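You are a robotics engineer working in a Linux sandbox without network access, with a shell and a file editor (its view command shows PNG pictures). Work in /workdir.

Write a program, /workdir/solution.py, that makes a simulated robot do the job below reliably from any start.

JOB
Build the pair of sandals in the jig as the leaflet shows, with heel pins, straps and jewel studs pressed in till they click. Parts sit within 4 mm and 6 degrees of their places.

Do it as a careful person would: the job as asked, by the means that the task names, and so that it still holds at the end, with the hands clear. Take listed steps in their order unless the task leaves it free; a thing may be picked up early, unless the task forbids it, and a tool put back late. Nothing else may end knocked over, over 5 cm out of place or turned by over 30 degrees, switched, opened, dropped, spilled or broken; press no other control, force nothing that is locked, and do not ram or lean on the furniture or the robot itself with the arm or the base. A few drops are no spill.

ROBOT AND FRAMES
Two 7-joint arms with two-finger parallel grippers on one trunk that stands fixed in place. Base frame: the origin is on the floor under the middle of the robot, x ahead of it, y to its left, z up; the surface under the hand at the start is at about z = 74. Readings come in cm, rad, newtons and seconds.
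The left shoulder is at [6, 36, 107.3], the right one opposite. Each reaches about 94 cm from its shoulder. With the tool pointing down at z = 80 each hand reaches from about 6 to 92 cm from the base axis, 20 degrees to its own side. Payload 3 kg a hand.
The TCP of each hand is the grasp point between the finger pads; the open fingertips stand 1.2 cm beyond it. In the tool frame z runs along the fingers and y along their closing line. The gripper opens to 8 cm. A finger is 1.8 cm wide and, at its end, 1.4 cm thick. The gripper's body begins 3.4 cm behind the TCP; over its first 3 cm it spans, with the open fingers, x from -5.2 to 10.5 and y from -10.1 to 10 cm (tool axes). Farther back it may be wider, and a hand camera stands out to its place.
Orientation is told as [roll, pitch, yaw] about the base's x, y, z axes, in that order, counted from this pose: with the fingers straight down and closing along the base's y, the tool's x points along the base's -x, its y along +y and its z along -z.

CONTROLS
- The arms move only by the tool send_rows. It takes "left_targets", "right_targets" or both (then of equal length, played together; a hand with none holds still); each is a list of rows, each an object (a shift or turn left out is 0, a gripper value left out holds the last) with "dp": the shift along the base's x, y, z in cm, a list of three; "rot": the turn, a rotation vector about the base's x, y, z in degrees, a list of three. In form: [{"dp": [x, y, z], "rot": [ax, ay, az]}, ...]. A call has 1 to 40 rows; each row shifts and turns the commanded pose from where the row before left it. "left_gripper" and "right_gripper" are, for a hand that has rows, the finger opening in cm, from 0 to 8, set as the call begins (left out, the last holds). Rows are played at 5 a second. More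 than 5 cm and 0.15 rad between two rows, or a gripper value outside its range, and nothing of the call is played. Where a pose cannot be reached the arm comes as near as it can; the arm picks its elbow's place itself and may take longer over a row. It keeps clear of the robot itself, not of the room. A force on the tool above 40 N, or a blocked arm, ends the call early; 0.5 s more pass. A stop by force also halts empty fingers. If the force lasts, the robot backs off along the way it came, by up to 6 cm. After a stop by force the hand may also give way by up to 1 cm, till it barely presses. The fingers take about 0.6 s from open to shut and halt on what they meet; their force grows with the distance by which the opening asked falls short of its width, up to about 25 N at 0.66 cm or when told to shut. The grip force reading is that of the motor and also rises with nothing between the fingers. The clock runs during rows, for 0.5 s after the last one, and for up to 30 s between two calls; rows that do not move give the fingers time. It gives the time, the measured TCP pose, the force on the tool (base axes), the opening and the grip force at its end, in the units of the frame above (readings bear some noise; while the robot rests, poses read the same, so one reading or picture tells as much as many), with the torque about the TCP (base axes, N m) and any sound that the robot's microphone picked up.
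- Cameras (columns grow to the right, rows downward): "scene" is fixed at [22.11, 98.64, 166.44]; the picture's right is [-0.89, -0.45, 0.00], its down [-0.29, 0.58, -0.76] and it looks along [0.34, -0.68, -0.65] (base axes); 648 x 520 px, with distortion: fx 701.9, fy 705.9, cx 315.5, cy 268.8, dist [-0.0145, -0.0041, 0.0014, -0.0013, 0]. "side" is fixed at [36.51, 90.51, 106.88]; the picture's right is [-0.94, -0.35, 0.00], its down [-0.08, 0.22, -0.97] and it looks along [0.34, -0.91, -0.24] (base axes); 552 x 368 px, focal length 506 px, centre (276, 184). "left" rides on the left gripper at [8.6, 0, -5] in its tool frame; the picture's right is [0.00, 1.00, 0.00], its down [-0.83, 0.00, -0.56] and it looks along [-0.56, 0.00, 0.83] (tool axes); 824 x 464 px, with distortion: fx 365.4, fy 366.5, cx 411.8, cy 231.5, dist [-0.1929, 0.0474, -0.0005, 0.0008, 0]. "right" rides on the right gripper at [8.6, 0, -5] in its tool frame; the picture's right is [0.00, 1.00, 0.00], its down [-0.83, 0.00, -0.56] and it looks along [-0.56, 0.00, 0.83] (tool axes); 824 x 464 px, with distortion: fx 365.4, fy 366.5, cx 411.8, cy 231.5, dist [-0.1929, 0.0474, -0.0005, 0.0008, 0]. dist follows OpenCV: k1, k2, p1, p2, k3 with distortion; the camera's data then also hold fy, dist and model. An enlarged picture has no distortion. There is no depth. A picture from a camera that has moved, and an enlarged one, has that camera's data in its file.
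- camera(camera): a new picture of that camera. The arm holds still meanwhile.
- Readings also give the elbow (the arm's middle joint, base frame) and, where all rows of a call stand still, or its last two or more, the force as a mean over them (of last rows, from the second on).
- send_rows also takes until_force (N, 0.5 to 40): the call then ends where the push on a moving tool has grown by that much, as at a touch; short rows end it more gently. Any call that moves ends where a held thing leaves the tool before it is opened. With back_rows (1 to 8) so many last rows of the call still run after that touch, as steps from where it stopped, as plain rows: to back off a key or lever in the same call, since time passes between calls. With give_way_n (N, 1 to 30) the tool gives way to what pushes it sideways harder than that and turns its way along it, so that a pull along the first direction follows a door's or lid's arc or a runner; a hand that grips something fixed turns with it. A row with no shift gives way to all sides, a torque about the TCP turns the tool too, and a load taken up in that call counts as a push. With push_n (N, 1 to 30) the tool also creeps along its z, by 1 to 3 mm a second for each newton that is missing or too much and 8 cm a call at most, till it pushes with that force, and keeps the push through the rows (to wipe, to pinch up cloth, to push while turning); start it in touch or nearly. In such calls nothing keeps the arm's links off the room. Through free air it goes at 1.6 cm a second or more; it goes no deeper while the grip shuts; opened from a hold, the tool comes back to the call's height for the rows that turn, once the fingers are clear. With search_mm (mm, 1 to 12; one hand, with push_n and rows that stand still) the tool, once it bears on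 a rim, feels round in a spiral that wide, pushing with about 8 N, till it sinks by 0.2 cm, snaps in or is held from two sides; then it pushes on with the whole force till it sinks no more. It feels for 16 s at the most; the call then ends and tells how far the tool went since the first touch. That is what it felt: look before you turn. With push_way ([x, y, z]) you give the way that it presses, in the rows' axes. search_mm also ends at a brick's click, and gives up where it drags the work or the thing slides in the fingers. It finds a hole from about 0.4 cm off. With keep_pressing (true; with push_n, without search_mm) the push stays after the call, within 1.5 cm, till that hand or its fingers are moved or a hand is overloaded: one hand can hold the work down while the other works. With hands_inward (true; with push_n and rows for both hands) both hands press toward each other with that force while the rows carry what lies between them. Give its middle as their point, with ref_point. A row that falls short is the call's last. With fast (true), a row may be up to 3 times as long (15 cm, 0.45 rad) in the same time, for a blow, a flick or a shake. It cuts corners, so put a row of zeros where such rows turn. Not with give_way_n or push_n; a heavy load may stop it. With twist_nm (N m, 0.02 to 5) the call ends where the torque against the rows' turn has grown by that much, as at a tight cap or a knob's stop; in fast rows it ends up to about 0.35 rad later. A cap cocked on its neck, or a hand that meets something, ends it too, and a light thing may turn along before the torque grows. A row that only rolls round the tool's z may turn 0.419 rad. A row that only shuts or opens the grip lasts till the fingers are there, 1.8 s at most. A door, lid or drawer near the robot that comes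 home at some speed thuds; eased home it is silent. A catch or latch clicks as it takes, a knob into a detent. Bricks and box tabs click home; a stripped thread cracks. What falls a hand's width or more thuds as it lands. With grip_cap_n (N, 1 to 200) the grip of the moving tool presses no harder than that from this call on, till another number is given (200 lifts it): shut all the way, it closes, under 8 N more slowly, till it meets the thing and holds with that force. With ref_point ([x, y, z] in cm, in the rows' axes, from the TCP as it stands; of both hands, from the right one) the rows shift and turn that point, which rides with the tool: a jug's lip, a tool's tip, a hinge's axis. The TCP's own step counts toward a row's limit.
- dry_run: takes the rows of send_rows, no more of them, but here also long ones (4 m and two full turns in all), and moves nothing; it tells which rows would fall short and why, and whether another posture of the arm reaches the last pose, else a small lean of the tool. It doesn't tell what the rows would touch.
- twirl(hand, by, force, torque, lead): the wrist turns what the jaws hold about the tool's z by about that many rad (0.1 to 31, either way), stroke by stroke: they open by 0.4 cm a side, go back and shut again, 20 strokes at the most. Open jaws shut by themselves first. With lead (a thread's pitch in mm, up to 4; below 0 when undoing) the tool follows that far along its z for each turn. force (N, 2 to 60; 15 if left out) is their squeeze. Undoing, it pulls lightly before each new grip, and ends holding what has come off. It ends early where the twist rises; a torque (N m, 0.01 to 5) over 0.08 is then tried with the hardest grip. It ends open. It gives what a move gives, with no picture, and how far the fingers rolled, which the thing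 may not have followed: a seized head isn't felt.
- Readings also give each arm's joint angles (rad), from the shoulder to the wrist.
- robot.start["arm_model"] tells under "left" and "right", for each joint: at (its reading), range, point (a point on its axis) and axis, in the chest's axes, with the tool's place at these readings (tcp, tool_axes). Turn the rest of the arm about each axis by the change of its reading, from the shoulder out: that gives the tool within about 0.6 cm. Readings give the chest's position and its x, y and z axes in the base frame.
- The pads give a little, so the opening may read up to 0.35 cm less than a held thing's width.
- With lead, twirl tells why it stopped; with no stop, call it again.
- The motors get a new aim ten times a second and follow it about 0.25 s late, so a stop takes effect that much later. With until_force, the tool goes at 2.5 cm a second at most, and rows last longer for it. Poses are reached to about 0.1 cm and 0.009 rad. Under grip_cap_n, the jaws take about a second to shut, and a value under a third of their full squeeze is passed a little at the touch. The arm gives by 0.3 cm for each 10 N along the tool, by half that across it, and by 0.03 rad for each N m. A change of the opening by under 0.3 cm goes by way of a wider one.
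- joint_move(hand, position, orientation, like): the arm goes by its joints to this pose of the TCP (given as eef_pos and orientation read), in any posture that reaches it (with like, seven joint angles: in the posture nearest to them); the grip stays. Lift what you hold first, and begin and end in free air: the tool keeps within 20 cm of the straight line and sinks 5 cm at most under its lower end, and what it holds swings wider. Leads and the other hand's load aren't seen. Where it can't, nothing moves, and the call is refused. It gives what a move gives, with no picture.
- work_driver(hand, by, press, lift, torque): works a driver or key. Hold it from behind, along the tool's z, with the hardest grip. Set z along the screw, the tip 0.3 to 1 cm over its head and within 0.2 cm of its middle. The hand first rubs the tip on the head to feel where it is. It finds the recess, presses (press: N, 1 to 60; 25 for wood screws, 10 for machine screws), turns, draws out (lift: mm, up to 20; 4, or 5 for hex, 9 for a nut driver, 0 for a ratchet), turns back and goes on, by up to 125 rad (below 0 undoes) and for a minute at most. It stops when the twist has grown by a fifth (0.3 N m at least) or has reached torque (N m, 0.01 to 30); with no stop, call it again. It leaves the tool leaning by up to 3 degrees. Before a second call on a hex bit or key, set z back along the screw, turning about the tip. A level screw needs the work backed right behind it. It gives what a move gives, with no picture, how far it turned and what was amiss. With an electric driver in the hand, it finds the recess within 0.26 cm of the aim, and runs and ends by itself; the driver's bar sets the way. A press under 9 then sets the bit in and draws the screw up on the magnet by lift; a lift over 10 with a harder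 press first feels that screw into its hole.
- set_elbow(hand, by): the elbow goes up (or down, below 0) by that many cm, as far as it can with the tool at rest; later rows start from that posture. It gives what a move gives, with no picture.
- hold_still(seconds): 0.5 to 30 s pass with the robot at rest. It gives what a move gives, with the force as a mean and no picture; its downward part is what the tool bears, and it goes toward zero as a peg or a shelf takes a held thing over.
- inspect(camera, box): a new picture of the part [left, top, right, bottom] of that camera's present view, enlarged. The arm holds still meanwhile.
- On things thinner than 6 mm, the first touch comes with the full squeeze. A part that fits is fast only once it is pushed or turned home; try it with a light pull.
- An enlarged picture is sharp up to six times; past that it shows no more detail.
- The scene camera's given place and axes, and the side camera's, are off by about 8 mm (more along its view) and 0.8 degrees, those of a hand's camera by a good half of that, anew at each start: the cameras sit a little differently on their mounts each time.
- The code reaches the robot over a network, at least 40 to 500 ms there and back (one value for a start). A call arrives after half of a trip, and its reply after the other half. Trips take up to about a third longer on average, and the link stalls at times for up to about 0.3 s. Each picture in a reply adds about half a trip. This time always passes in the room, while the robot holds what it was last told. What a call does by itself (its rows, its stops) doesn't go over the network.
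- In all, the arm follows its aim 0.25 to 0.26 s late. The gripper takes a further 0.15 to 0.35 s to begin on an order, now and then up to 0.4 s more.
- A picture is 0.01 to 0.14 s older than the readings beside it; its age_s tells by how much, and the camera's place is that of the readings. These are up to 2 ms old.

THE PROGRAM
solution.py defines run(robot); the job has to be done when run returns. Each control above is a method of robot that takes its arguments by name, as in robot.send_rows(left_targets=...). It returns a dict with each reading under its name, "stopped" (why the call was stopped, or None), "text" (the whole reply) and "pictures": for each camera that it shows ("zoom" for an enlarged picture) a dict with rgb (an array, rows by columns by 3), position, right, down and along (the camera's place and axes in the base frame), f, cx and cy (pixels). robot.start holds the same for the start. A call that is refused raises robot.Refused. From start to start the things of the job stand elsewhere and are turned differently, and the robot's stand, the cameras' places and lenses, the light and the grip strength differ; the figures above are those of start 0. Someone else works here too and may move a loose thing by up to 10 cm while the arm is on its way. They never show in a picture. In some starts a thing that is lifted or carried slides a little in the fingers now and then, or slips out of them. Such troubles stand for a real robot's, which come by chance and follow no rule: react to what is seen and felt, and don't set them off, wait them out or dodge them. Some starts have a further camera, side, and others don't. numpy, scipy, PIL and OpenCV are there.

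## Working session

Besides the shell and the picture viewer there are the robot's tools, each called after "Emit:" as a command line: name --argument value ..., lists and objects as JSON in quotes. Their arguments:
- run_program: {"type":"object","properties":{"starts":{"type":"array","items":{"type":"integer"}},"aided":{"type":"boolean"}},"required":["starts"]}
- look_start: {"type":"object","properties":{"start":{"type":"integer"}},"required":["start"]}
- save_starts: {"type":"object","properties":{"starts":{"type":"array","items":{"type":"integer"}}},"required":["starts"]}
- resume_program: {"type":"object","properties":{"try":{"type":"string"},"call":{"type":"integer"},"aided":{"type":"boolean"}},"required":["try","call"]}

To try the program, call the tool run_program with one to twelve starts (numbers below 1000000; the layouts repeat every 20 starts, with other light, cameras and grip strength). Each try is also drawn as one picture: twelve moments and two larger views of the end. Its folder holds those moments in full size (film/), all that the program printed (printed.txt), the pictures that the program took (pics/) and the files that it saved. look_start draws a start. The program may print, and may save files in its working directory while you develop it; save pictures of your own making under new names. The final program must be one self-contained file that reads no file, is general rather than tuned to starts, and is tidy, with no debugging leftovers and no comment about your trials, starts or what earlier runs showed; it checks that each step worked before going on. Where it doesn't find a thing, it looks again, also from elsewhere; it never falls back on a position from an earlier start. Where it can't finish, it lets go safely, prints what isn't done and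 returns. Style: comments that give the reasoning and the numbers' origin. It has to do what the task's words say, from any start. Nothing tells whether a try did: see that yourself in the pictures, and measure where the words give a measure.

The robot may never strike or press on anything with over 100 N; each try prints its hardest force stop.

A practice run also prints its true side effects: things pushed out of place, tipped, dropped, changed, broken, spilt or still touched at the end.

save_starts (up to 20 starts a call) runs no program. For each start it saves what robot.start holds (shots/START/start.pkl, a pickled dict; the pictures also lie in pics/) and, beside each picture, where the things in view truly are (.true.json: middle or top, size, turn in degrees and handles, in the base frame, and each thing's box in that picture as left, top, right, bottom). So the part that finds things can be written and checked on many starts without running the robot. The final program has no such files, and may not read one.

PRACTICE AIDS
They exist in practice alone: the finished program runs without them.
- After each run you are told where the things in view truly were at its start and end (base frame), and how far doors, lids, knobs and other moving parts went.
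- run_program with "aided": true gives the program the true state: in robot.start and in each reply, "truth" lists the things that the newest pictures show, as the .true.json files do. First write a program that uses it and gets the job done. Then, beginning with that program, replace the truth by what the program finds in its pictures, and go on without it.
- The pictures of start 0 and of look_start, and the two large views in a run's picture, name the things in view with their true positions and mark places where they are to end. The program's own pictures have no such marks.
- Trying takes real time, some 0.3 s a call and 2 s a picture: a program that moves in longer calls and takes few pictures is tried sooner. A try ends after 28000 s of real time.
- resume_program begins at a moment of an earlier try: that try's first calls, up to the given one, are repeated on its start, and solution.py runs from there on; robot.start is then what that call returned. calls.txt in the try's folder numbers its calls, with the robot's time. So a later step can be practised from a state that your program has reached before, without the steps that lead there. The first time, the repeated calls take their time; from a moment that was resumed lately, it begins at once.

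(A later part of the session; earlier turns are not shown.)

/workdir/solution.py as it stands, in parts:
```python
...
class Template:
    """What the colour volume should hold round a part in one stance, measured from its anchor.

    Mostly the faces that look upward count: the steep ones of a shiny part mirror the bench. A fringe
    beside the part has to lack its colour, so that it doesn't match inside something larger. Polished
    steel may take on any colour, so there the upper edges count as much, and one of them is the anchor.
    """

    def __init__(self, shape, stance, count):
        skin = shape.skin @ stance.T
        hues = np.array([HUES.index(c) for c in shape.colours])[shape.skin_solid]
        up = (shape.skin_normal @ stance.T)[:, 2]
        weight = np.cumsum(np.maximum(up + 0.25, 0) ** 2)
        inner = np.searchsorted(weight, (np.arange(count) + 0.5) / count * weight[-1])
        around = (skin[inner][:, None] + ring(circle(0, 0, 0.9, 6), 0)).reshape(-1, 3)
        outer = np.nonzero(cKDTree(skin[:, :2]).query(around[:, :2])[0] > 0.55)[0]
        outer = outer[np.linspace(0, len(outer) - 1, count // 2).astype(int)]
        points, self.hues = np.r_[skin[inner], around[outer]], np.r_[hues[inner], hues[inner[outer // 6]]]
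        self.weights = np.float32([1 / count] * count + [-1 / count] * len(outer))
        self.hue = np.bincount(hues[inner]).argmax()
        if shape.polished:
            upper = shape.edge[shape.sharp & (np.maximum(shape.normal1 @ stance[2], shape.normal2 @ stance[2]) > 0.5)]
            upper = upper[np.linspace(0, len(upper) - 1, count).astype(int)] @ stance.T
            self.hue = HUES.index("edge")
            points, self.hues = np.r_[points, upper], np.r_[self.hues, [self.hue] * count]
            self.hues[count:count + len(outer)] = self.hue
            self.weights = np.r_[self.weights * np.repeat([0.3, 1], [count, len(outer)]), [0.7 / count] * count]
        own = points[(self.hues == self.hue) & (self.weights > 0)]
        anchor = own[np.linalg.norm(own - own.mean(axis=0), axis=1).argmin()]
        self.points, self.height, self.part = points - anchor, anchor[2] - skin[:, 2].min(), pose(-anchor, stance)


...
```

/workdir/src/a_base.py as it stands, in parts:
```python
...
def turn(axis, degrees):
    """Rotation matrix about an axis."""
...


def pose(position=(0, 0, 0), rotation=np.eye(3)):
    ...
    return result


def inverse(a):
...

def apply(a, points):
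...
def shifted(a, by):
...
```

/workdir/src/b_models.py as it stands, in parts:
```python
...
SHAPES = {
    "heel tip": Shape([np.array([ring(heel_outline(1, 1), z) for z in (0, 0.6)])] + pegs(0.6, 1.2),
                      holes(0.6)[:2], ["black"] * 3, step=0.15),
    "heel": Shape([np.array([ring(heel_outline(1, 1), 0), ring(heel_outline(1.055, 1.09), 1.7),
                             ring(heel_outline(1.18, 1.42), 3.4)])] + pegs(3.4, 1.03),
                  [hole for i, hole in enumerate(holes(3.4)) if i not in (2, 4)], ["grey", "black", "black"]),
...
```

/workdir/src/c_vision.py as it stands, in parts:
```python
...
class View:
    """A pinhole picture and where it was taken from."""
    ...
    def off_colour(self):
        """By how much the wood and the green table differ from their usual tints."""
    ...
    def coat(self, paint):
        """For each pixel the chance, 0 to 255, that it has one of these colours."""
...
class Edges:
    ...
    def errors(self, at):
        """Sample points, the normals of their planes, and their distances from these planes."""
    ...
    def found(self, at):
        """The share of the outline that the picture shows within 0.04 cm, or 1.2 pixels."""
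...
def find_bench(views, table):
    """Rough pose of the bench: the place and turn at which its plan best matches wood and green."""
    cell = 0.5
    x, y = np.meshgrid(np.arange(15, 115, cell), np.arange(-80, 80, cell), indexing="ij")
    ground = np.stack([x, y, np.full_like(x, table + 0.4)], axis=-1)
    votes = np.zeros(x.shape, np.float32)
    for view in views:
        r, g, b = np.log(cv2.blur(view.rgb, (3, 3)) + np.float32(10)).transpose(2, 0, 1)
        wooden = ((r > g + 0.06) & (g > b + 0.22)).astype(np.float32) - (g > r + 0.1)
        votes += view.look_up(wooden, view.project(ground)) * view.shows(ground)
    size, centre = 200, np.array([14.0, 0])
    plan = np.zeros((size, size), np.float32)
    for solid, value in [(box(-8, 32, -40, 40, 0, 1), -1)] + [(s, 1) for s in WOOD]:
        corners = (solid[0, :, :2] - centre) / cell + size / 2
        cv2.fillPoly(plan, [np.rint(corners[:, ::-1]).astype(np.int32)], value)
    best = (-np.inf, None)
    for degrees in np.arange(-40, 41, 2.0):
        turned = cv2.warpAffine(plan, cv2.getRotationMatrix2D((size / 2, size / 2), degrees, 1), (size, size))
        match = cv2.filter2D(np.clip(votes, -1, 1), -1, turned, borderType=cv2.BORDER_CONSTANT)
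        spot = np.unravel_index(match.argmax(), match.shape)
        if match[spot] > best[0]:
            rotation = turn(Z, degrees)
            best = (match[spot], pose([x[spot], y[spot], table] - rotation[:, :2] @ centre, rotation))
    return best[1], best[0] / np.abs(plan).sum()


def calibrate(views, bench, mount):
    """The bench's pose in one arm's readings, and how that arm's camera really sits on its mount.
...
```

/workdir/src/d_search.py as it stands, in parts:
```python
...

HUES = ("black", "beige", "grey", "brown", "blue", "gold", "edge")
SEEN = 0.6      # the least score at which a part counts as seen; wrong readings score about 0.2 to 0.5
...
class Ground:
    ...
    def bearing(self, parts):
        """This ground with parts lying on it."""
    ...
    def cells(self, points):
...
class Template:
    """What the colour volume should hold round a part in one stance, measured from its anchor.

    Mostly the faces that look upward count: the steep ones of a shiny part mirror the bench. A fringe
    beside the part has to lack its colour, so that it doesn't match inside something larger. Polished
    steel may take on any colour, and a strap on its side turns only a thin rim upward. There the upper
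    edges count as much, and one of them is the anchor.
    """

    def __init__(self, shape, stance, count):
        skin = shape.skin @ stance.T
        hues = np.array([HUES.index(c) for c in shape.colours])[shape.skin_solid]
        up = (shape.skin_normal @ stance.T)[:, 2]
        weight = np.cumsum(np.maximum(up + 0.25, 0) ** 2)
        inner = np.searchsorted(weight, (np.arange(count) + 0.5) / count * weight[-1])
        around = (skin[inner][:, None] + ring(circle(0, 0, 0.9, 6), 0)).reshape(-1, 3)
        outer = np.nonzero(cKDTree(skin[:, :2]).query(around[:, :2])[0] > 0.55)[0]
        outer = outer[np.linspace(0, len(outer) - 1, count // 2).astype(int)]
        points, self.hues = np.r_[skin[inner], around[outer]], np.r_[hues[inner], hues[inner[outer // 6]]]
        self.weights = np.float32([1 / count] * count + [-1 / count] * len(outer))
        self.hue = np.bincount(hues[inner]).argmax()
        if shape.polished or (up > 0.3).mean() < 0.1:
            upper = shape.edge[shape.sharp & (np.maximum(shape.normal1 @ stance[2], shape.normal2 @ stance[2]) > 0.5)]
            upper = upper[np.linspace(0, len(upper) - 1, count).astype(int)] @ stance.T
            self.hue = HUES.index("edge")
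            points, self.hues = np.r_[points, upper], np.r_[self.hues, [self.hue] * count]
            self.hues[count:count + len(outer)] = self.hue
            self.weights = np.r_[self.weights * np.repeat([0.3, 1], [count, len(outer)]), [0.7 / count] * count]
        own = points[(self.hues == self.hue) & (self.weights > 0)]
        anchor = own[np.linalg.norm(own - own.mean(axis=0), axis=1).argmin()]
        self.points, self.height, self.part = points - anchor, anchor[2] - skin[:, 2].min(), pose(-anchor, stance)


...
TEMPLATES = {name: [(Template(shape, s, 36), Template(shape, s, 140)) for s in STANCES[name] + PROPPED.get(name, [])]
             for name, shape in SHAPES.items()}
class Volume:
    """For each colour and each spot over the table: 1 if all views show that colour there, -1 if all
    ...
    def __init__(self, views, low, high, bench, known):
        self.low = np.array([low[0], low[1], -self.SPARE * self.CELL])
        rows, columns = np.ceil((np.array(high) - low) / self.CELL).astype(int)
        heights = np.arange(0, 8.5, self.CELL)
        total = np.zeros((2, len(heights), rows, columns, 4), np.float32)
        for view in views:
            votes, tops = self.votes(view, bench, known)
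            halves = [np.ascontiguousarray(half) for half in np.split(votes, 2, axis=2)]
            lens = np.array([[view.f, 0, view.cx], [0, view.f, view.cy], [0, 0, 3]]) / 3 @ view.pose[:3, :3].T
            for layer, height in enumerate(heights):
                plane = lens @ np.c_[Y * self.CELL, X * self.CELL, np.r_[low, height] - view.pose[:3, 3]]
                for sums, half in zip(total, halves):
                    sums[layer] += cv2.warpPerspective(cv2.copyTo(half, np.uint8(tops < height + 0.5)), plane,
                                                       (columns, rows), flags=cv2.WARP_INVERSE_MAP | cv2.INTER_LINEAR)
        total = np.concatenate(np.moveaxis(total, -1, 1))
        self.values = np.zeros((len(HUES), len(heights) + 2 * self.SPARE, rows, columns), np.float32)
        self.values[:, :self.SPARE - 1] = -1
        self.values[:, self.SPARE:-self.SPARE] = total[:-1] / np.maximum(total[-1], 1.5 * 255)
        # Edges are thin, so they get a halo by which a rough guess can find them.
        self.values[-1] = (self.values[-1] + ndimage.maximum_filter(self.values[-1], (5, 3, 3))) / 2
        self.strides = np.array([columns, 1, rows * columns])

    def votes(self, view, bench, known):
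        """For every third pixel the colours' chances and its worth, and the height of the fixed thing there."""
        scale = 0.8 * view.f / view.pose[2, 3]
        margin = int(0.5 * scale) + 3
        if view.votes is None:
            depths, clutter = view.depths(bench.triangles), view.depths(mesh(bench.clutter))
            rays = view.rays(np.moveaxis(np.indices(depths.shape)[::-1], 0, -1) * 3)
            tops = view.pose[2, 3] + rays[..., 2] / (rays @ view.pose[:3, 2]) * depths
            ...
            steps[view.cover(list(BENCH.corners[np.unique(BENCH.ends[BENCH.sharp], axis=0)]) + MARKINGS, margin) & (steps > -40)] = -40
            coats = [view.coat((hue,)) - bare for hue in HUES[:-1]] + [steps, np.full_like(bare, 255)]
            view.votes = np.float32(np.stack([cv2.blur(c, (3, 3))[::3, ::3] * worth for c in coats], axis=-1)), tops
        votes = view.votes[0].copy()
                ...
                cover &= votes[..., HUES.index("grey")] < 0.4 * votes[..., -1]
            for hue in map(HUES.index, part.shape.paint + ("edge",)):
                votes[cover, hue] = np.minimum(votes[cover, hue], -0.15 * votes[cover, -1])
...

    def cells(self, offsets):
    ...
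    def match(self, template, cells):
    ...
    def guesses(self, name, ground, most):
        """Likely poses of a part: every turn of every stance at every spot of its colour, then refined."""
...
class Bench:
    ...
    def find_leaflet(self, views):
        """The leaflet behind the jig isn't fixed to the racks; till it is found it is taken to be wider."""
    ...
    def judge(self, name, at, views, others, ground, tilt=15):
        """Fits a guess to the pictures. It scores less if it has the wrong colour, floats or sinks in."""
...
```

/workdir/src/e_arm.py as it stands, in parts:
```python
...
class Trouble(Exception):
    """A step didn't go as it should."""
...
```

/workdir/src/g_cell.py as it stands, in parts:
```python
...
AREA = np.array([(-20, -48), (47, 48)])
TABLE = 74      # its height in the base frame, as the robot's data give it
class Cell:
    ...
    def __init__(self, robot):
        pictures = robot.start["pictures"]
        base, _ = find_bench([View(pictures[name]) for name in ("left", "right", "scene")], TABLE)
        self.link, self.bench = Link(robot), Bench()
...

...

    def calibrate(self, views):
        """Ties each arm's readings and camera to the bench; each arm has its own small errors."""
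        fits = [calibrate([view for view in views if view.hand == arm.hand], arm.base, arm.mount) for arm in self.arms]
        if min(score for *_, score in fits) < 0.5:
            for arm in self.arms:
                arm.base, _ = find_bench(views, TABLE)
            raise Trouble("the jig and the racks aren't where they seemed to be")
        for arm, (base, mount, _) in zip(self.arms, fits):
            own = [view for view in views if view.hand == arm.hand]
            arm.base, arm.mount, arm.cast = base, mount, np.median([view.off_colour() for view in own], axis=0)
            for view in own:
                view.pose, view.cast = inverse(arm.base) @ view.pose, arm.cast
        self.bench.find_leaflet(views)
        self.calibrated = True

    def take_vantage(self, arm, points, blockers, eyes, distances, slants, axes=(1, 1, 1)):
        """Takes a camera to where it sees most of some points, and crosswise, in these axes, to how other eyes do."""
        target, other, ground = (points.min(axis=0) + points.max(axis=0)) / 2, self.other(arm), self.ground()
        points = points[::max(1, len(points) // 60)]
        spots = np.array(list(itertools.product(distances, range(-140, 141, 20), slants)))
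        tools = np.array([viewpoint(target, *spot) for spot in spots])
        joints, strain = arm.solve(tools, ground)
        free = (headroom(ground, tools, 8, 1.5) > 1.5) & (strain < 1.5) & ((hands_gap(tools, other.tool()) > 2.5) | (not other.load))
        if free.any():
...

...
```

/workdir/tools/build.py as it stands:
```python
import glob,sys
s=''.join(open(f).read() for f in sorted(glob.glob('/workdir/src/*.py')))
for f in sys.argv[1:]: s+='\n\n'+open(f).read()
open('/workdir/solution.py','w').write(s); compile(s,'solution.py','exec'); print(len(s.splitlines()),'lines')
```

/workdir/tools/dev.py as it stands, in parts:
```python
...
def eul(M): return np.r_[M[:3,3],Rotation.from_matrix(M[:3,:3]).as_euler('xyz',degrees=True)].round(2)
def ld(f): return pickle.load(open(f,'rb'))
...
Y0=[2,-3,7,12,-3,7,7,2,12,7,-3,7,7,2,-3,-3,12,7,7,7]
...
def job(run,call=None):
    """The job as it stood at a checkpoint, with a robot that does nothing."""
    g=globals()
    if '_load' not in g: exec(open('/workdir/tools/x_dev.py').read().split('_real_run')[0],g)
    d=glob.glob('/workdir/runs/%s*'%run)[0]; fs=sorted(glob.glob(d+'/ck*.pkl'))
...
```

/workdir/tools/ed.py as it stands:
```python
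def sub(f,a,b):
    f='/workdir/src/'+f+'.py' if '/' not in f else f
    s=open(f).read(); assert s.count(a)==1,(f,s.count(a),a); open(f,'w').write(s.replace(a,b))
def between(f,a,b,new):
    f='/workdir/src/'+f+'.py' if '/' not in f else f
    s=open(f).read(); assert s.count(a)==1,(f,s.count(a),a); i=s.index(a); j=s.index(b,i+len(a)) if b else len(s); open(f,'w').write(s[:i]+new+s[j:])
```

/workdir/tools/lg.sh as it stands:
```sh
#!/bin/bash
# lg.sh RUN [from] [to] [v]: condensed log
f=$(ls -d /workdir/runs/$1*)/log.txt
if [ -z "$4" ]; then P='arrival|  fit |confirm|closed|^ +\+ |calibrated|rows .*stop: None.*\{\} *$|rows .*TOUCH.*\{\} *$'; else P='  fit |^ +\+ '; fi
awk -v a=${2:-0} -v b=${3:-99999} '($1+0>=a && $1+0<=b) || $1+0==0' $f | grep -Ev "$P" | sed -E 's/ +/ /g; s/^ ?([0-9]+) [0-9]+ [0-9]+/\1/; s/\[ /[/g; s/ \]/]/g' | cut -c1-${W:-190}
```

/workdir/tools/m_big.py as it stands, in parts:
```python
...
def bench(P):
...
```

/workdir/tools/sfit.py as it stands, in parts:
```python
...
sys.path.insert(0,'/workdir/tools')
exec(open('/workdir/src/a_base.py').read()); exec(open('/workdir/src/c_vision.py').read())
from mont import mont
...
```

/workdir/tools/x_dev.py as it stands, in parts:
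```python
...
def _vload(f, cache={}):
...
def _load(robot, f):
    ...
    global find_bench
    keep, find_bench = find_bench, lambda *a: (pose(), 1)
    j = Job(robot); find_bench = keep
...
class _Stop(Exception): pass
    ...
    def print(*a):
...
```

```bash
cd /workdir/tools; export OMP_NUM_THREADS=1 PYTHONPATH=$PYTHONPATH:/workdir/tools; python - <<'E'
from ed import *
sub('d_search','''steel may take on any colour, and a strap on its side turns only a thin rim upward. There the upper
    edges count as much, and one of them is the anchor.''','''steel may take on any colour, so there the upper edges count as much, and one of them is the anchor.
    A strap on its side shows its colour only on a thin rim, which is looked for with a halo round it.''')
sub('d_search','        if shape.polished or (up > 0.3).mean() < 0.1:\n            upper','        if shape.polished:\n            upper')
sub('d_search','"gold", "edge")','"gold", "rim", "edge")')
sub('d_search','''        weight = np.cumsum(np.maximum(up + 0.25, 0) ** 2)
''','''        if (up > 0.3).mean() < 0.1 and "grey" in shape.paint:
            hues, up = np.where(hues == HUES.index("grey"), HUES.index("rim"), hues), np.where(up > 0.3, up, -1)
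        weight = np.cumsum(np.maximum(up + 0.25, 0) ** 2)
''')
sub('d_search','total = np.zeros((2, len(heights), rows, columns, 4), np.float32)','total = np.zeros((3, len(heights), rows, columns, 3), np.float32)')
sub('d_search','halves = [np.ascontiguousarray(half) for half in np.split(votes, 2, axis=2)]','thirds = [np.ascontiguousarray(third) for third in np.split(votes, 3, axis=2)]')
sub('d_search','''for sums, half in zip(total, halves):
                    sums[layer] += cv2.warpPerspective(cv2.copyTo(half,''','''for sums, third in zip(total, thirds):
                    sums[layer] += cv2.warpPerspective(cv2.copyTo(third,''')
sub('d_search','''            coats = [view.coat((hue,)) - bare for hue in HUES[:-1]] + [steps, np.full_like(bare, 255)]
''','''            rim = 2 * np.float32(cv2.dilate(view.coat(("grey",)), np.ones((margin // 2,) * 2))) - 255
            coats = [view.coat((hue,)) - bare for hue in HUES[:-2]] + [rim, steps, np.full_like(bare, 255)]
''')
sub('d_search','part.shape.paint + ("edge",)','part.shape.paint + ("rim", "edge")')
sub('d_search','np.ones((margin // 2,) * 2)','np.ones((margin // 2 | 1,) * 2)')
E
cat > /tmp/a.py <<'E'
from dev import *
j=job('022_start54',620); B=j.bench
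import dev
d='/workdir/runs/022_start54/'
sh=SHAPES['low strap']; T=pose((24.8,22.68,1.31),Rotation.from_euler('xyz',[-12.27,-89.59,82.07],degrees=True).as_matrix())
for rng in (range(179,201),range(1,23),range(201,222)):
    V=[dev._vload(d+'v%03d.pkl'%i) for i in rng]
    parts=B.parts if rng[0]>1 else job('022_start54',104).bench.parts
    t=time.time(); vol=Volume(V,*AREA,B,parts); g=B.bare.bearing(parts); print(time.time()-t)
    c,f=TEMPLATES['low strap'][1]; print('true',vol.match(f,vol.cells(apply(T@inverse(f.part),f.points)-vol.low)))
    for at in vol.guesses('low strap',g,5):
        p=B.judge('low strap',at,V,parts,g); print(eul(at),eul(p.at),round(p.score,2))
    print()
E
python /tmp/a.py 2>&1 | grep -v Gimbal
```

```text
8.673943519592285
true 0.41387168

9.278611421585083
true 0.6449224
[  24.79   22.78    1.52  161.62  -83.8  -105.17] [  24.81   22.68    1.31 -124.3   -89.72 -167.5 ] 0.68
[ 3.32 -5.83 -0.26 -1.38 16.65  5.92] [ 3.9  -5.72 -0.19 -1.96 13.95  4.41] 0.15
[ -0.22   5.52  -0.55 -45.64 -72.22  61.17] [ -0.22   5.52  -0.55 -45.64 -72.22  61.17] 0
[  15.16   16.7     3.57 -162.94  -27.16  170.17] [  15.07   16.6     3.65 -164.24  -21.08  178.57] 0.23
[   4.93   -5.6     4.72 -174.24  -16.44  178.48] [   4.95   -5.86    4.69 -169.04  -20.09  178.56] 0.19

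9.67389965057373
true 0.69147325
[  24.78   22.76    1.27 -132.21  -88.71 -162.55] [ 24.8   22.68   1.31 -14.41 -89.58  84.2 ] 0.78
[ -0.51  33.95   0.16  49.9  -80.98 -32.94] [  -0.08   33.83    0.36  137.15  -72.98 -137.49] 0.07
[ -0.15 -33.9   -0.14 -98.43 -80.42  95.38] [ -0.15 -33.9   -0.14 -98.43 -80.42  95.38] 0
```

```bash
cd /workdir/tools; export OMP_NUM_THREADS=1 PYTHONPATH=$PYTHONPATH:/workdir/tools; python - <<'E'
from ed import *
sub('d_search','np.ones((margin // 2 | 1,) * 2)','np.ones((int(0.6 * scale) | 1,) * 2)')
E
python /tmp/a.py 2>&1 | grep -v Gimbal; cat t_det.py
```

```text
8.017058849334717
true 0.521405
[ 25.04  22.27   0.51   0.03 -72.38  81.25] [ 24.82  22.68   1.32 -65.86 -89.57 135.81] 0.65
[ -0.34   6.71  -0.27 -47.1  -81.95  59.57] [ -0.34   6.71  -0.27 -47.1  -81.95  59.57] 0

9.876226663589478
true 0.74965364
[  24.84   22.74    1.28 -175.58  -88.37 -126.45] [  24.92   22.69    1.29 -158.87  -85.94 -142.6 ] 0.51
[ -0.63   5.45  -0.51  66.91 -75.25 110.68] [ -0.63   5.45  -0.51  66.91 -75.25 110.68] 0
[ 3.32 -5.83 -0.26 -1.38 16.65  5.92] [ 3.9  -5.72 -0.19 -1.96 13.95  4.41] 0.15
[  15.16   16.7     3.57 -162.94  -27.16  170.17] [  15.07   16.6     3.65 -164.24  -21.08  178.57] 0.23
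[   4.93   -5.6     4.72 -174.24  -16.44  178.48] [   4.95   -5.86    4.69 -169.04  -20.09  178.56] 0.19

8.58257007598877
true 0.81181127
[  24.86   22.79    1.29 -151.83  -88.2  -145.78] [ 24.8   22.68   1.31 -14.72 -89.57  84.49] 0.78
[  -0.26   33.74    2.05 -145.15  -77.2   162.1 ] [  -0.2    33.73    2.05 -118.42  -84.27  131.59] 0.08
[  -0.29   30.41    1.61 -158.36  -82.63  174.1 ] [  -0.16   30.28    1.41  152.05  -76.63 -152.83] 0.08
[  -0.26   16.56    1.85 -166.08  -78.71 -179.26] [  -0.15   16.47    1.91  167.58  -76.83 -166.03] 0.06
[ -0.38  27.3    1.18  92.13 -86.97 -76.2 ] [  -0.12   27.38    1.23  144.99  -77.3  -141.  ] 0.08

from dev import *
for s in map(int,sys.argv[1:]):
    V=survey(s); T=truth(s%20); t=time.time(); B=Bench(); B.find_leaflet(V); t1=time.time()-t
    doubt=B.search(V,(-20,-48),(47,48)); line='leaf %.1f'%(B.clutter[-1][0,:,1].mean())
    def d(p): 
        c=[(np.linalg.norm(p.centre()-x[1]),x[3]) for x in T if x[0]==p.name] or [(99,0)]
        return min(c)
    for p in B.parts:
        dd,tl=d(p); ta=angle(p.at[:3,2],Z)
        if (dd>.5 and not (dd>15 and p.name in('stud','low strap'))) or (dd<.5 and abs(ta-tl)>10) or p.score<.68: line+=' | %s %.2f d%.1f t%d/%d'%(p.name,p.score,dd,ta,tl)
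    miss=B.missing()
    for n in set(miss): line+=' || MISS %s x%d'%(n,miss.count(n))+''.join(' (%.2f d%.1f %s)'%(p.score,d(p)[0],p.centre().round()[:2]) for p in [p for p in doubt if p.name==n][:3])
    print(s,'%.0fs'%(time.time()-t),line,flush=True)
    pickle.dump(dict(leaf=B.clutter[-1],parts=[(p.name,p.at,p.score) for p in B.parts]),open('/workdir/view/world%d.pkl'%s,'wb'))
```

```bash
cd /workdir/tools; export OMP_NUM_THREADS=1 PYTHONPATH=$PYTHONPATH:/workdir/tools; cat > /tmp/a.py <<'E'
from dev import *
for f in sorted(glob.glob('/workdir/runs/0[12]*/start.pkl'))+sorted(glob.glob('/workdir/shots/*/start.pkl')):
    s=int(f.split('/')[-2].split('start')[-1]); P=ld(f)['pictures']
    b,sc=find_bench([View(P[n]) for n in ('left','right','scene')],74); e=eul(b)
    err=e[:2]-[52.6,Y0[s%20]]
    if np.abs(err).max()>0.9 or abs(e[5])>1: print(f,err,e[5],round(sc,2),list(P))
E
python /tmp/a.py; grep -v "^left_\|^$" ../runs/022_start52/log.txt | head -50 | cut -c1-200 | grep -v "stop: None"
```

```text
/workdir/runs/015_start20/start.pkl [ 1.4 -1. ] 0.0 0.82 ['scene', 'right', 'left', 'side']
/workdir/runs/017_start43/start.pkl [-1.1  0.5] 0.0 0.69 ['scene', 'right', 'left', 'side']
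/workdir/runs/017_start45/start.pkl [-1.6 -0.5] 0.0 0.79 ['scene', 'right', 'left', 'side']
/workdir/runs/021_start43/start.pkl [-1.1  0.5] 0.0 0.69 ['scene', 'right', 'left', 'side']
/workdir/runs/022_start52/start.pkl [0.91 0.01] 2.0 0.79 ['scene', 'right', 'left', 'side']
/workdir/runs/022_start54/start.pkl [-0.6 -1. ] 0.0 0.81 ['scene', 'right', 'left', 'side']
/workdir/shots/13/start.pkl [-0.6 -1. ] 0.0 0.81 ['scene', 'right', 'left', 'side']
/workdir/shots/17/start.pkl [-1.1  0. ] 0.0 0.79 ['scene', 'right', 'left', 'side']
/workdir/shots/20/start.pkl [ 1.4 -1. ] 0.0 0.82 ['scene', 'right', 'left', 'side']
/workdir/shots/32/start.pkl [-1.6  0.5] 0.0 0.65 ['scene', 'right', 'left', 'side']
  33   40   63 ## Setback: the jig and the racks aren't where they seemed to be
  34   51   67          arrival [ 0.03 -0.09  0.1  -0.02 -0.11 -0.32]
  35   56   69          arrival [ 0.08 -0.01 -0.01  0.08 -0.21  0.32]
  67   98  136          fit <genexpr> 0.41 0.44 
  67   98  136          fit <genexpr> 0.40 0.45 
  67   98  137          fit <genexpr> 0.41 0.44 
  67   98  138          fit <genexpr> 0.44 0.43 
  67   98  139          fit <genexpr> 0.61 0.33 
  67   98  140          fit <genexpr> 0.42 0.44 
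  67   98  141          fit <genexpr> 0.45 0.46 
  67   98  141          fit <genexpr> 0.42 0.45 
  67   98  142          fit <genexpr> 0.40 0.45 
  67   98  145 calibrated ['v001'] [(array([52.57,  6.92, 73.95, -0.09, -0.09,  0.  ]), array([ 0.11,  0.56, -0.22,  0.06, -0.15,  0.12])), (array([52.77,  7.  , 73.82, -0.11, -0.03,  0.01]), array([ 
  67   98  253 search [-20 -48] [47 48] ['v018', 'v019', 'v020', 'v021'] 
          + right sole [ -0.01 -16.51   5.01  -0.05   0.12   0.05] 0.94
          + heel tip [25.51  2.11  0.41  0.09  0.03 56.83] 0.93
          + heel tip [  25.52  -11.94    0.35   -0.03   -0.07 -134.83] 0.92
          + heel [ 36.84 -37.13   0.02  -0.09   0.02  25.96] 0.86
          + right footbed [ -0.03 -27.61   5.04  -0.02   0.03  -0.01] 0.87
          + tall strap [  3.4   -7.48   1.75  -0.03  -0.01 108.65] 0.86
          + left sole [ 11.14   4.47   1.69   0.   -18.5  179.53] 0.86
          + left footbed [-0.02 27.58  5.03 -0.03  0.02  0.02] 0.85
          + shank [   0.85  -41.44    0.67    0.02  -17.51 -173.76] 0.81
          + tall strap [ 27.26  34.91   1.14   3.84  -0.16 110.8 ] 0.82
          + low strap [ 22.38 -44.07   1.03  -0.01  -0.14  17.19] 0.83
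          + heel [38.08 26.57 -0.03 -0.11  0.02 79.79] 0.91
```

```bash
cd /workdir/tools; export OMP_NUM_THREADS=1 PYTHONPATH=$PYTHONPATH:/workdir/tools; cat > /tmp/a.py <<'E'
from dev import *
import dev
for run in ('022_start52','022_start54'):
  j=job(run,200); d='/workdir/runs/%s/'%run
  V=[dev._vload(d+'v%03d.pkl'%i) for i in range(1,22)]
  for v in V: v.pose=v.told
  rough=find_bench(V,74); print(eul(rough[0]),rough[1])
  for arm in j.arms:
    own=[v for v in V if v.hand==arm.hand]
    for dx,dy,a in ((0,0,0),(0.9,0,2),(-1.6,1,-2),(2,2,4)):
        t=time.time(); b,m,s=calibrate(own,arm.base@pose((dx,dy,0),turn(Z,a)),np.eye(4)); t=time.time()-t
        line='%s %s %.2f %s %.0fs'%(arm.hand,(dx,dy,a),s,eul(inverse(arm.base)@b),t)
        b,m,s=calibrate(own,b,np.eye(4)); print(line,'again %.2f'%s,eul(inverse(arm.base)@b))
E
python /tmp/a.py
```

```text
[52.5  7.  74.   0.   0.   0. ] 0.8425734
left (0, 0, 0) 0.74 [ 0. -0. -0. -0. -0.  0.] 2s again 0.74 [-0.  0. -0. -0. -0. -0.]
left (0.9, 0, 2) 0.74 [-0. -0.  0. -0. -0. -0.] 1s again 0.74 [-0.  0.  0. -0. -0. -0.]
left (-1.6, 1, -2) 0.74 [-0.  0.  0. -0. -0. -0.] 1s again 0.74 [-0.  0.  0. -0. -0. -0.]
left (2, 2, 4) 0.19 [ 1.85  1.18  0.09 -0.56 -0.34  3.41] 1s again 0.20 [ 2.17  0.2   0.45 -0.67 -0.52  3.61]
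right (0, 0, 0) 0.73 [ 0.  0. -0. -0. -0. -0.] 2s again 0.73 [ 0.  0. -0. -0. -0. -0.]
right (0.9, 0, 2) 0.22 [ 0.92 -0.44  0.24 -0.18  0.15  1.67] 1s again 0.27 [ 0.89 -0.35  0.13 -0.19  0.2   0.68]
right (-1.6, 1, -2) 0.19 [-1.07  0.96  0.59 -0.   -0.41 -2.68] 1s again 0.64 [-0.09  0.06  0.18  0.12  0.07  0.04]
right (2, 2, 4) 0.15 [ 1.78  1.84  0.61 -0.12 -0.09  5.32] 1s again 0.16 [ 1.88  1.67  1.33 -0.19 -0.16  5.49]
[52. -3. 74.  0.  0.  0.] 0.83007437
left (0, 0, 0) 0.68 [ 0. -0. -0.  0. -0.  0.] 2s again 0.68 [ 0.  0. -0.  0. -0.  0.]
left (0.9, 0, 2) 0.68 [ 0.   -0.   -0.   -0.   -0.01  0.  ] 2s again 0.68 [ 0.    0.   -0.   -0.   -0.01  0.  ]
left (-1.6, 1, -2) 0.68 [ 0.  0. -0. -0. -0.  0.] 2s again 0.68 [ 0.  0. -0. -0. -0. -0.]
left (2, 2, 4) 0.17 [ 1.88  1.57  0.37 -0.46  0.38  3.89] 2s again 0.17 [ 1.81  1.58  0.8  -0.92  0.51  3.89]
right (0, 0, 0) 0.67 [ 0. -0. -0.  0.  0.  0.] 2s again 0.67 [-0.   -0.   -0.01 -0.01 -0.    0.01]
right (0.9, 0, 2) 0.43 [ 0.14 -0.12  0.02 -0.1   0.02  0.26] 1s again 0.67 [ 0.    0.   -0.    0.    0.01  0.  ]
right (-1.6, 1, -2) 0.19 [-0.94  0.92 -0.09 -0.19 -0.6  -2.69] 1s again 0.67 [ 0.    0.   -0.01 -0.01 -0.02  0.  ]
right (2, 2, 4) 0.16 [ 2.16  1.59  0.49 -0.34 -0.06  4.66] 1s again 0.17 [ 2.17  1.63  1.04 -0.39  0.03  5.  ]
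```

```bash
cd /workdir/tools; export OMP_NUM_THREADS=1 PYTHONPATH=$PYTHONPATH:/workdir/tools; python - <<'E'
from ed import *
between('g_cell','    def calibrate(self, views):','    def take_vantage','''    def calibrate(self, views):
        """Ties each arm's readings and camera to the bench; each arm has its own small errors.

        The fit finds the bench from about 1 cm off, so it is begun at several places. Where it is right it scores about 0.7.
        """
        for view in views:
            view.pose = view.told
        rough, scores = find_bench(views, TABLE), []
        for arm in self.arms:
            own = [view for view in views if view.hand == arm.hand]
            best = max((calibrate(own, shifted(rough, by), pose()) for by in (0, X, -X, Y, -Y)), key=lambda found: found[2])
            base, mount, score = calibrate(own, *best[:2])
            arm.base, arm.mount = (base, mount) if score > 0.5 else (rough, pose())
            arm.cast = np.median([view.off_colour() + view.cast for view in own], axis=0)
            scores.append(score)
            for view in own:
                view.pose, view.cast = inverse(arm.base) @ view.pose, arm.cast
        if min(scores) <= 0.5:
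            raise Trouble("the jig and the racks aren't where they seemed to be")
        self.bench.find_leaflet(views)
        self.calibrated = True

''')
sub('g_cell','base, _ = find_bench(','base = find_bench(')
sub('c_vision','return best[1], best[0] / np.abs(plan).sum()','return best[1]')
sub('/workdir/tools/x_dev.py','lambda *a: (pose(), 1)','lambda *a: pose()')
E
cat > /tmp/a.py <<'E'
from dev import *
import dev
for run in ('022_start52','022_start54','022_start51'):
  j=job(run,200); d='/workdir/runs/%s/'%run
  V=[dev._vload(d+'v%03d.pkl'%i) for i in range(1,22)]
  print([(eul(a.base),a.cast) for a in j.arms])
  for v in V: v.cast=np.zeros(3)
  t=time.time(); j.calibrate(V); print([(eul(a.base),a.cast) for a in j.arms],time.time()-t,j.bench.clutter[-1][0])
E
python /tmp/a.py; timeout 500 python t_det.py 14 12 3 11 10
```

```text
[(array([52.57,  6.92, 73.95, -0.09, -0.09,  0.  ]), array([-0.02, -0.02,  0.07])), (array([52.77,  7.  , 73.82, -0.11, -0.03,  0.01]), array([-0.03, -0.04,  0.13]))]
[(array([52.57,  6.92, 73.95, -0.09, -0.09,  0.  ]), array([-0.02, -0.02,  0.07])), (array([52.78,  7.  , 73.82, -0.11, -0.03,  0.  ]), array([-0.03, -0.04,  0.13]))] 23.329516649246216 [[ 32.05 -21.27   0.01]
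 [ 51.95 -21.29   0.01]
 [ 51.99  21.31   0.01]
 [ 32.09  21.33   0.01]]
[(array([52.58, -2.92, 73.96,  0.01, -0.  , -0.03]), array([-0.  , -0.06,  0.13])), (array([52.53, -3.07, 73.89,  0.  , -0.  ,  0.01]), array([-0.03, -0.1 ,  0.18]))]
[(array([52.58, -2.92, 73.96,  0.01, -0.  , -0.03]), array([-0.  , -0.06,  0.13])), (array([52.53, -3.07, 73.89, -0.01, -0.01,  0.01]), array([-0.03, -0.1 ,  0.18]))] 24.185644149780273 [[ 31.97 -24.58   0.01]
 [ 51.87 -24.53   0.01]
 [ 51.76  18.07   0.01]
 [ 31.86  18.02   0.01]]
[(array([52.58,  7.02, 73.97, -0.04, -0.05, -0.03]), array([ 0.02, -0.03,  0.09])), (array([52.54,  6.87, 73.85, -0.03, -0.02, -0.01]), array([ 0.01, -0.02,  0.06]))]
[(array([52.58,  7.02, 73.97, -0.04, -0.05, -0.03]), array([ 0.02, -0.03,  0.09])), (array([52.54,  6.86, 73.85, -0.03, -0.02, -0.01]), array([ 0.01, -0.02,  0.05]))] 27.176657676696777 [[ 32.36 -19.4    0.02]
 [ 52.26 -19.71   0.02]
 [ 52.92  22.89   0.02]
 [ 33.03  23.2    0.02]]
14 57s leaf -3.3 | shank 0.65 d0.3 t90/82 || MISS stud x1 (0.56 d81.4 [ 26. -33.]) (0.45 d81.4 [ 26. -33.]) (0.19 d21.7 [ 2. 23.])
12 63s leaf -0.0 | stud 0.62 d0.2 t0/0 || MISS shank x1 (0.57 d0.9 [ 9. 38.]) (0.56 d0.4 [ 9. 39.]) (0.54 d0.4 [ 9. 39.])
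3 55s leaf -0.0 | stud 0.75 d0.2 t34/0 | pin 0.67 d0.1 t80/82 | heel tip 0.62 d0.2 t12/0
11 57s leaf 1.7 | stud 0.67 d85.7 t34/0 | stud 0.66 d0.1 t0/0
10 49s leaf -0.6
```

```bash
cd /workdir/tools; for r in 50 52 54; do echo == $r; W=170 ./lg.sh 022_start$r | grep -v "^left_\|^$" | grep "PLAN\|SHOVE\|Setback\|final\|Not \|seat \[0.[2-9]\|seat \[0.[0-9]* 0.[2-9]\|load 0.[0-6]\|end," | awk '{ if ($2=="PLAN") { printf "%s PLAN %s %s ", $1,$3,$4; i=index($0,"->"); print substr($0,i) } else print }' ; done | cut -c1-170
```

```text
== 50
86 PLAN pin [5.4 -> None 2.4 l w3.4/4.4 th72 lean0 yaw-13 c0.0 | l w3.4/4.4 th72 lean0 yaw30 c2.0 
103 PLAN heel tip -> heel tip of the left sandal 3.5 l w0.6/1.6 th8 lean8 yaw-30 c0.9 | l w0.6/1.6 th8 lean8 yaw-50 c0.7 
137 PLAN heel tip -> heel tip of the right sandal 2.0 r w3.0/4.0 th0 lean0 yaw-3 c0.6 | r w3.0/4.0 th0 lean0 yaw90 c0.6 
159 PLAN heel [27.14 -> heel of the left sandal 1.0 l w5.6/6.6 th8 lean9 yaw-40 c0.6 | l w5.6/6.6 th8 lean8 yaw-45 c0.1 
196 PLAN heel [26.46 -> heel of the right sandal 0.3 r w4.7/5.7 th0 lean0 yaw43 c0.2 | r w4.7/5.7 th0 lean0 yaw90 c0.0 
222 PLAN left sole -> left sole of the left sandal 1.6 l w5.4/6.4 th0 lean0 yaw-175 c0.0 | l w5.4/6.4 th0 lean0 yaw-176 c0.0 
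247 PLAN right sole -> right sole of the right sandal 1.7 r w5.4/6.4 th0 lean0 yaw175 c0.0 | r w5.4/6.4 th0 lean0 yaw175 c0.0 
278 PLAN shank [2.37 -> None 9.2 l w1.5/1.9 th63 lean45 yaw-13 c3.2 | l w1.5/2.5 th63 lean45 yaw150 c4.4 
298 PLAN shank [-5.87 -> shank of the left sandal 2.5 l w1.5/2.5 th8 lean8 yaw-29 c0.7 | l w1.5/2.5 th8 lean8 yaw-179 c0.6 
323 PLAN shank [6.81 -> shank of the right sandal 2.3 r w1.5/2.5 th0 lean8 yaw137 c0.7 | r w1.5/2.5 th0 lean0 yaw179 c0.4 
346 PLAN left footbed -> left footbed of the left sandal 1.7 l w5.5/6.5 th0 lean0 yaw0 c0.0 | l w5.5/6.5 th0 lean0 yaw0 c0.0 
401 PLAN right footbed -> right footbed of the right sandal 1.7 r w5.5/6.5 th0 lean0 yaw0 c0.0 | r w5.5/6.5 th0 lean0 yaw0 c0.0 
422 PLAN pin [33.98 -> pin of the left sandal 5.2 l w0.5/1.5 th171 lean9 yaw175 c0.4 | r w3.4/4.4 th0 lean0 yaw-165 c0.0 HANDOVER [-7. 0. 19
458 seat [0.23 3.18] [-0.31 4.91 8.97 -0.79 -3.66 14.45] wanted [-0.12 4.99 5.9 0. 0. -0.17]
474 PLAN pin [-10.67 -> pin of the right sandal 3.3 l w3.4/4.4 th27 lean44 yaw-150 c1.8 | l w3.4/4.4 th27 lean27 yaw-45 c1.2 
482 load 0.69 [-0.16 0.11 0.13] [0.11 -1.89 -0.05] ['v150']
510 PLAN tall strap -> tall strap of the left sandal 0.2 l w6.9/7.9 th0 lean3 yaw-173 c0.0 | l w6.9/7.9 th0 lean0 yaw179 c0.0 
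534 PLAN tall strap -> tall strap of the right sandal 0.6 r w2.4/3.4 th0 lean0 yaw89 c0.0 | r w2.4/3.4 th0 lean0 yaw90 c0.0 
572 PLAN low strap -> low strap of the left sandal 0.7 l w6.2/7.2 th8 lean8 yaw65 c0.0 | l w6.2/7.2 th8 lean8 yaw0 c0.3 
603 PLAN low strap -> None 4.3 r w1.8/2.8 th36 lean35 yaw172 c1.0 | r w1.8/2.8 th36 lean36 yaw90 c1.4 
620 PLAN low strap -> low strap of the right sandal 1.0 r w6.2/7.2 th8 lean8 yaw0 c0.2 | r w6.2/7.2 th8 lean8 yaw0 c0.1 
643 PLAN stud [39.33 -> stud of the left sandal 7.5 l w2.0/3.0 th45 lean44 yaw142 c2.8 | l w2.0/3.0 th45 lean45 yaw45 c3.6 
680 PLAN stud [18.51 -> stud of the right sandal 1.0 r w2.0/3.0 th8 lean9 yaw54 c0.0 | r w2.0/3.0 th8 lean8 yaw0 c0.1 
702 seat [0.09 0.21] [11.92 -4.85 6.68 0.11 2.08 -60.75] wanted [11.95 -4.9 6.5 0. 0. -0.15]
718 final look_over 0.84 0.76 [-0.09 5.05 5.38 -0.11 0.11 -0.4]
718 final look_over 1.00 0.51 [-0.05 5.06 5.93 0.47 -1.2 14.71]
718 final look_over 0.74 0.74 [11.78 5.02 2.05 1.62 0.3 0.02]
718 final look_over 0.74 0.56 [15.78 4.97 1.92 -0.17 -0.25 -0.39]
718 final look_over 0.82 0.81 [11.76 4.96 6.49 0.99 0.27 -89.49]
722 final look_over 0.79 0.80 [0.04 -4.92 5.41 0.07 -0.06 0.09]
722 final look_over 1.00 0.50 [0.04 -4.97 5.91 1.01 -0.21 -40.17]
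722 final look_over 0.77 0.72 [11.93 -4.92 1.94 -0.31 -0.43 179.91]
722 final look_over 0.84 0.64 [15.95 -4.94 1.92 -0.44 0.09 -0.16]
722 final look_over 0.86 0.81 [11.93 -4.91 6.48 1.49 1.73 -60.62]
723 end, cpu 310 rss 962
== 52
33 ## Setback: the jig and the racks aren't where they seemed to be
97 PLAN tall strap -> None 0.6 r w6.9/7.9 th0 lean0 yaw108 c0.0 | r w6.9/7.9 th0 lean0 yaw0 c0.2 
116 PLAN left sole -> None 3.2 l w5.6/6.6 th17 lean0 yaw0 c0.0 | l w5.6/6.6 th17 lean0 yaw-90 c2.5 
134 PLAN pin [15.53 -> None 3.0 l w3.4/4.4 th81 lean9 yaw-134 c0.1 | l w3.4/4.4 th81 lean9 yaw30 c2.5 
152 PLAN heel tip -> heel tip of the left sandal 1.0 l w3.0/4.0 th0 lean0 yaw-33 c0.4 | l w3.0/4.0 th0 lean0 yaw-90 c0.2 
193 PLAN heel tip -> heel tip of the right sandal 2.7 r w3.0/4.0 th17 lean17 yaw135 c0.5 | r w3.0/4.0 th17 lean17 yaw-90 c1.4 
219 PLAN heel [38.08 -> heel of the left sandal 7.1 l w5.6/6.6 th45 lean45 yaw124 c2.8 | l w5.6/6.6 th45 lean45 yaw44 c3.3 
243 PLAN heel [36.84 -> heel of the right sandal 2.0 r w5.3/6.3 th18 lean18 yaw3 c0.8 | r w5.3/6.3 th18 lean18 yaw-21 c0.7 
266 PLAN left sole -> left sole of the left sandal 2.0 l w5.6/6.6 th8 lean5 yaw-89 c0.9 | l w5.6/6.6 th8 lean8 yaw-179 c0.7 
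288 PLAN right sole -> right sole of the right sandal 1.6 r w5.4/6.4 th0 lean0 yaw176 c0.0 | r w5.4/6.4 th0 lean0 yaw176 c0.0 
309 PLAN shank [8.93 -> None 10.8 l w0.2/1.2 th94 lean14 yaw97 c1.6 | l w0.2/1.2 th94 lean8 yaw2 c7.3 
334 PLAN shank [-10.75 -> shank of the left sandal 7.0 l w0.2/1.2 th90 lean0 yaw-82 c1.8 | r w1.5/2.5 th0 lean0 yaw0 c0.7 HANDOVER [-7. 0. 19
379 PLAN shank [0.81 -> shank of the right sandal 3.3 r w1.5/2.5 th8 lean8 yaw6 c1.4 | r w1.5/2.5 th8 lean8 yaw179 c0.6 
402 PLAN left footbed -> left footbed of the left sandal 2.0 l w5.5/6.5 th0 lean0 yaw-179 c0.0 | l w5.5/6.5 th0 lean0 yaw179 c0.3 
435 PLAN right footbed -> right footbed of the right sandal 2.0 r w5.5/6.5 th0 lean0 yaw179 c0.0 | r w5.5/6.5 th0 lean0 yaw-179 c0.3 
461 PLAN pin [24.37 -> None 4.6 l w3.4/4.4 th89 lean18 yaw-170 c0.8 | l w3.4/4.4 th89 lean18 yaw0 c3.0 
481 PLAN pin [-11.13 -> pin of the left sandal 4.5 r w3.4/4.4 th27 lean44 yaw174 c2.9 | r w3.4/4.4 th27 lean27 yaw60 c1.3 
519 PLAN pin [-10.91 -> pin of the right sandal 3.9 r w3.4/4.4 th36 lean35 yaw-151 c1.7 | r w3.4/4.4 th36 lean36 yaw-149 c1.9 
526 load 0.65 [0.12 0.09 -0.29] [1.07 -5.68 -0.79] ['v139']
558 PLAN tall strap -> tall strap of the left sandal 0.2 l w6.9/7.9 th0 lean3 yaw-69 c0.0 | l w6.9/7.9 th0 lean0 yaw179 c0.0 
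579 load 0.52 [0.05 0.01 -0.04] [-0.55 2.55 0.25] ['v152', 'v153']
590 PLAN tall strap -> tall strap of the right sandal 0.6 r w2.4/3.4 th0 lean0 yaw89 c0.0 | r w2.4/3.4 th0 lean0 yaw90 c0.0 
615 PLAN low strap -> low strap of the left sandal 1.0 l w6.2/7.2 th8 lean9 yaw-101 c0.1 | l w6.2/7.2 th8 lean8 yaw0 c0.3 
651 PLAN low strap -> None 1.8 r w1.8/2.8 th0 lean0 yaw-72 c0.6 | r w1.8/2.8 th0 lean0 yaw90 c0.4 
668 PLAN low strap -> low strap of the right sandal 1.0 r w6.2/7.2 th8 lean9 yaw-179 c0.1 | r w6.2/7.2 th8 lean8 yaw0 c0.3 
689 seat [0.13 0.23] [15.99 -4.92 2.1 0.45 -0.66 -0.97] wanted [15.94 -4.99 1.9 0. 0. -0.24]
702 PLAN stud [3.37 -> stud of the left sandal 2.0 l w2.0/3.0 th8 lean9 yaw4 c0.6 | l w2.0/3.0 th8 lean8 yaw0 c0.6 
761 PLAN stud [3.79 -> stud of the right sandal 1.2 r w2.0/3.0 th0 lean0 yaw-178 c0.6 | r w2.0/3.0 th0 lean0 yaw-165 c0.0 
784 final look_over 0.91 0.74 [0.05 4.95 5.39 0.12 -0.26 -0.23]
784 final look_over 1.00 0.82 [0.06 4.99 5.87 -0.86 -1.09 50.49]
784 final look_over 0.85 0.74 [12. 4.93 1.88 -0.01 -0.86 0.09]
784 final look_over 0.67 0.63 [15.94 4.94 1.88 0.21 -0.44 179.25]
784 final look_over 0.80 0.80 [11.96 4.96 6.47 1.99 -0.86 0.37]
788 final look_over 0.94 0.75 [0.08 -4.9 5.38 -0.2 0.03 -0.14]
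788 final look_over 1.00 0.51 [0.1 -4.9 5.89 -0.29 1.13 -165.]
788 final look_over 0.75 0.72 [11.98 -4.95 1.93 0.05 0.33 -0.22]
788 final look_over 0.74 0.62 [15.97 -4.98 1.92 -0.69 0.4 -0.84]
788 final look_over 0.82 0.81 [11.97 -4.94 6.48 1.46 -1.3 14.62]
789 end, cpu 342 rss 842
== 54
104 PLAN tall strap -> None 0.5 l w6.9/7.9 th0 lean0 yaw-81 c0.0 | l w6.9/7.9 th0 lean0 yaw0 c0.3 
123 PLAN right sole -> None 1.0 r w5.6/6.6 th17 lean3 yaw4 c0.0 | r w5.6/6.6 th17 lean0 yaw-60 c0.7 
141 PLAN heel tip -> heel tip of the left sandal 2.7 l w0.6/1.6 th8 lean6 yaw-8 c0.2 | l w0.6/1.6 th8 lean8 yaw155 c0.3 
166 PLAN heel tip -> heel tip of the right sandal 2.5 l w0.6/1.6 th8 lean7 yaw-146 c0.1 | l w0.6/1.6 th8 lean8 yaw0 c0.4 
186 PLAN heel [26.73 -> heel of the left sandal 0.2 l w4.7/5.7 th0 lean0 yaw71 c0.0 | l w4.7/5.7 th0 lean0 yaw-90 c0.0 
208 PLAN heel [7.91 -> heel of the right sandal 0.2 r w5.6/6.6 th0 lean0 yaw141 c0.0 | r w5.6/6.6 th0 lean0 yaw45 c0.0 
229 PLAN left sole -> left sole of the left sandal 1.6 l w5.4/6.4 th0 lean0 yaw-175 c0.0 | l w5.4/6.4 th0 lean0 yaw-175 c0.0 
251 PLAN right sole -> right sole of the right sandal 1.1 r w5.6/6.6 th0 lean13 yaw119 c0.1 | r w5.6/6.6 th0 lean0 yaw0 c0.6 
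279 PLAN shank [0. -> shank of the left sandal 3.5 l w1.5/2.5 th8 lean9 yaw179 c0.6 | l w1.5/2.5 th8 lean8 yaw-179 c1.0 
304 PLAN shank [10.06 -> shank of the right sandal 8.5 r w0.2/1.2 th90 lean36 yaw26 c2.2 | l w1.5/2.5 th8 lean8 yaw-179 c0.6 HANDOVER [-7
336 PLAN left footbed -> left footbed of the left sandal 1.7 l w5.5/6.5 th0 lean0 yaw-179 c0.0 | l w5.5/6.5 th0 lean0 yaw-179 c0.0 
342 ## Setback: the left footbed slipped out of the left hand
371 PLAN left footbed -> left footbed of the left sandal 1.7 l w5.5/6.5 th0 lean0 yaw-179 c0.0 | l w5.5/6.5 th0 lean0 yaw-179 c0.0 
392 PLAN right footbed -> right footbed of the right sandal 1.7 r w5.5/6.5 th0 lean0 yaw179 c0.0 | r w5.5/6.5 th0 lean0 yaw-179 c0.0 
414 PLAN pin [15.87 -> pin of the left sandal 5.0 l w3.4/4.4 th45 lean30 yaw105 c1.3 | l w3.4/4.4 th45 lean45 yaw179 c3.0 
450 PLAN pin [20.1 -> pin of the right sandal 4.5 r w0.5/1.5 th90 lean18 yaw-59 c0.9 | l w3.4/4.4 th0 lean0 yaw-179 c0.1 HANDOVER [-7. 0.
481 seat [0.28 3.15] [-0.28 -4.89 8.96 -0.41 -3.19 -30.26] wanted [-0.06 -5.01 5.9 0. 0. -0.02]
497 PLAN tall strap -> tall strap of the left sandal 0.4 l w6.9/7.9 th0 lean0 yaw0 c0.0 | l w6.9/7.9 th0 lean0 yaw179 c0.0 
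517 PLAN tall strap -> tall strap of the right sandal 0.6 r w6.9/7.9 th0 lean0 yaw156 c0.2 | r w6.9/7.9 th0 lean0 yaw179 c0.2 
530 load 0.62 [0.06 0. -0.05] [0.11 2.3 -0.26] ['v163', 'v164']
541 PLAN low strap -> None 4.8 r w6.4/7.4 th20 lean20 yaw21 c1.2 | r w6.4/7.4 th20 lean20 yaw-14 c1.9 
561 PLAN low strap -> low strap of the left sandal 1.3 r w6.2/7.2 th0 lean0 yaw149 c0.3 | r w6.2/7.2 th0 lean0 yaw179 c0.2 
627 ## Setback: no low strap is to be seen
661 ## Setback: no low strap is to be seen
696 ## Setback: no low strap is to be seen
730 ## Setback: no low strap is to be seen
764 ## Setback: no low strap is to be seen
799 ## Setback: no low strap is to be seen
799 end, cpu 432 rss 929
```

```bash
cd /workdir; python tools/build.py tools/x_dev.py; echo '{"setbacks":6,"verbose":1,"fits":1,"seconds":3600}' > devcfg.json; rm -rf runs/013* runs/014* runs/015*
```

```text
2789 lines
```

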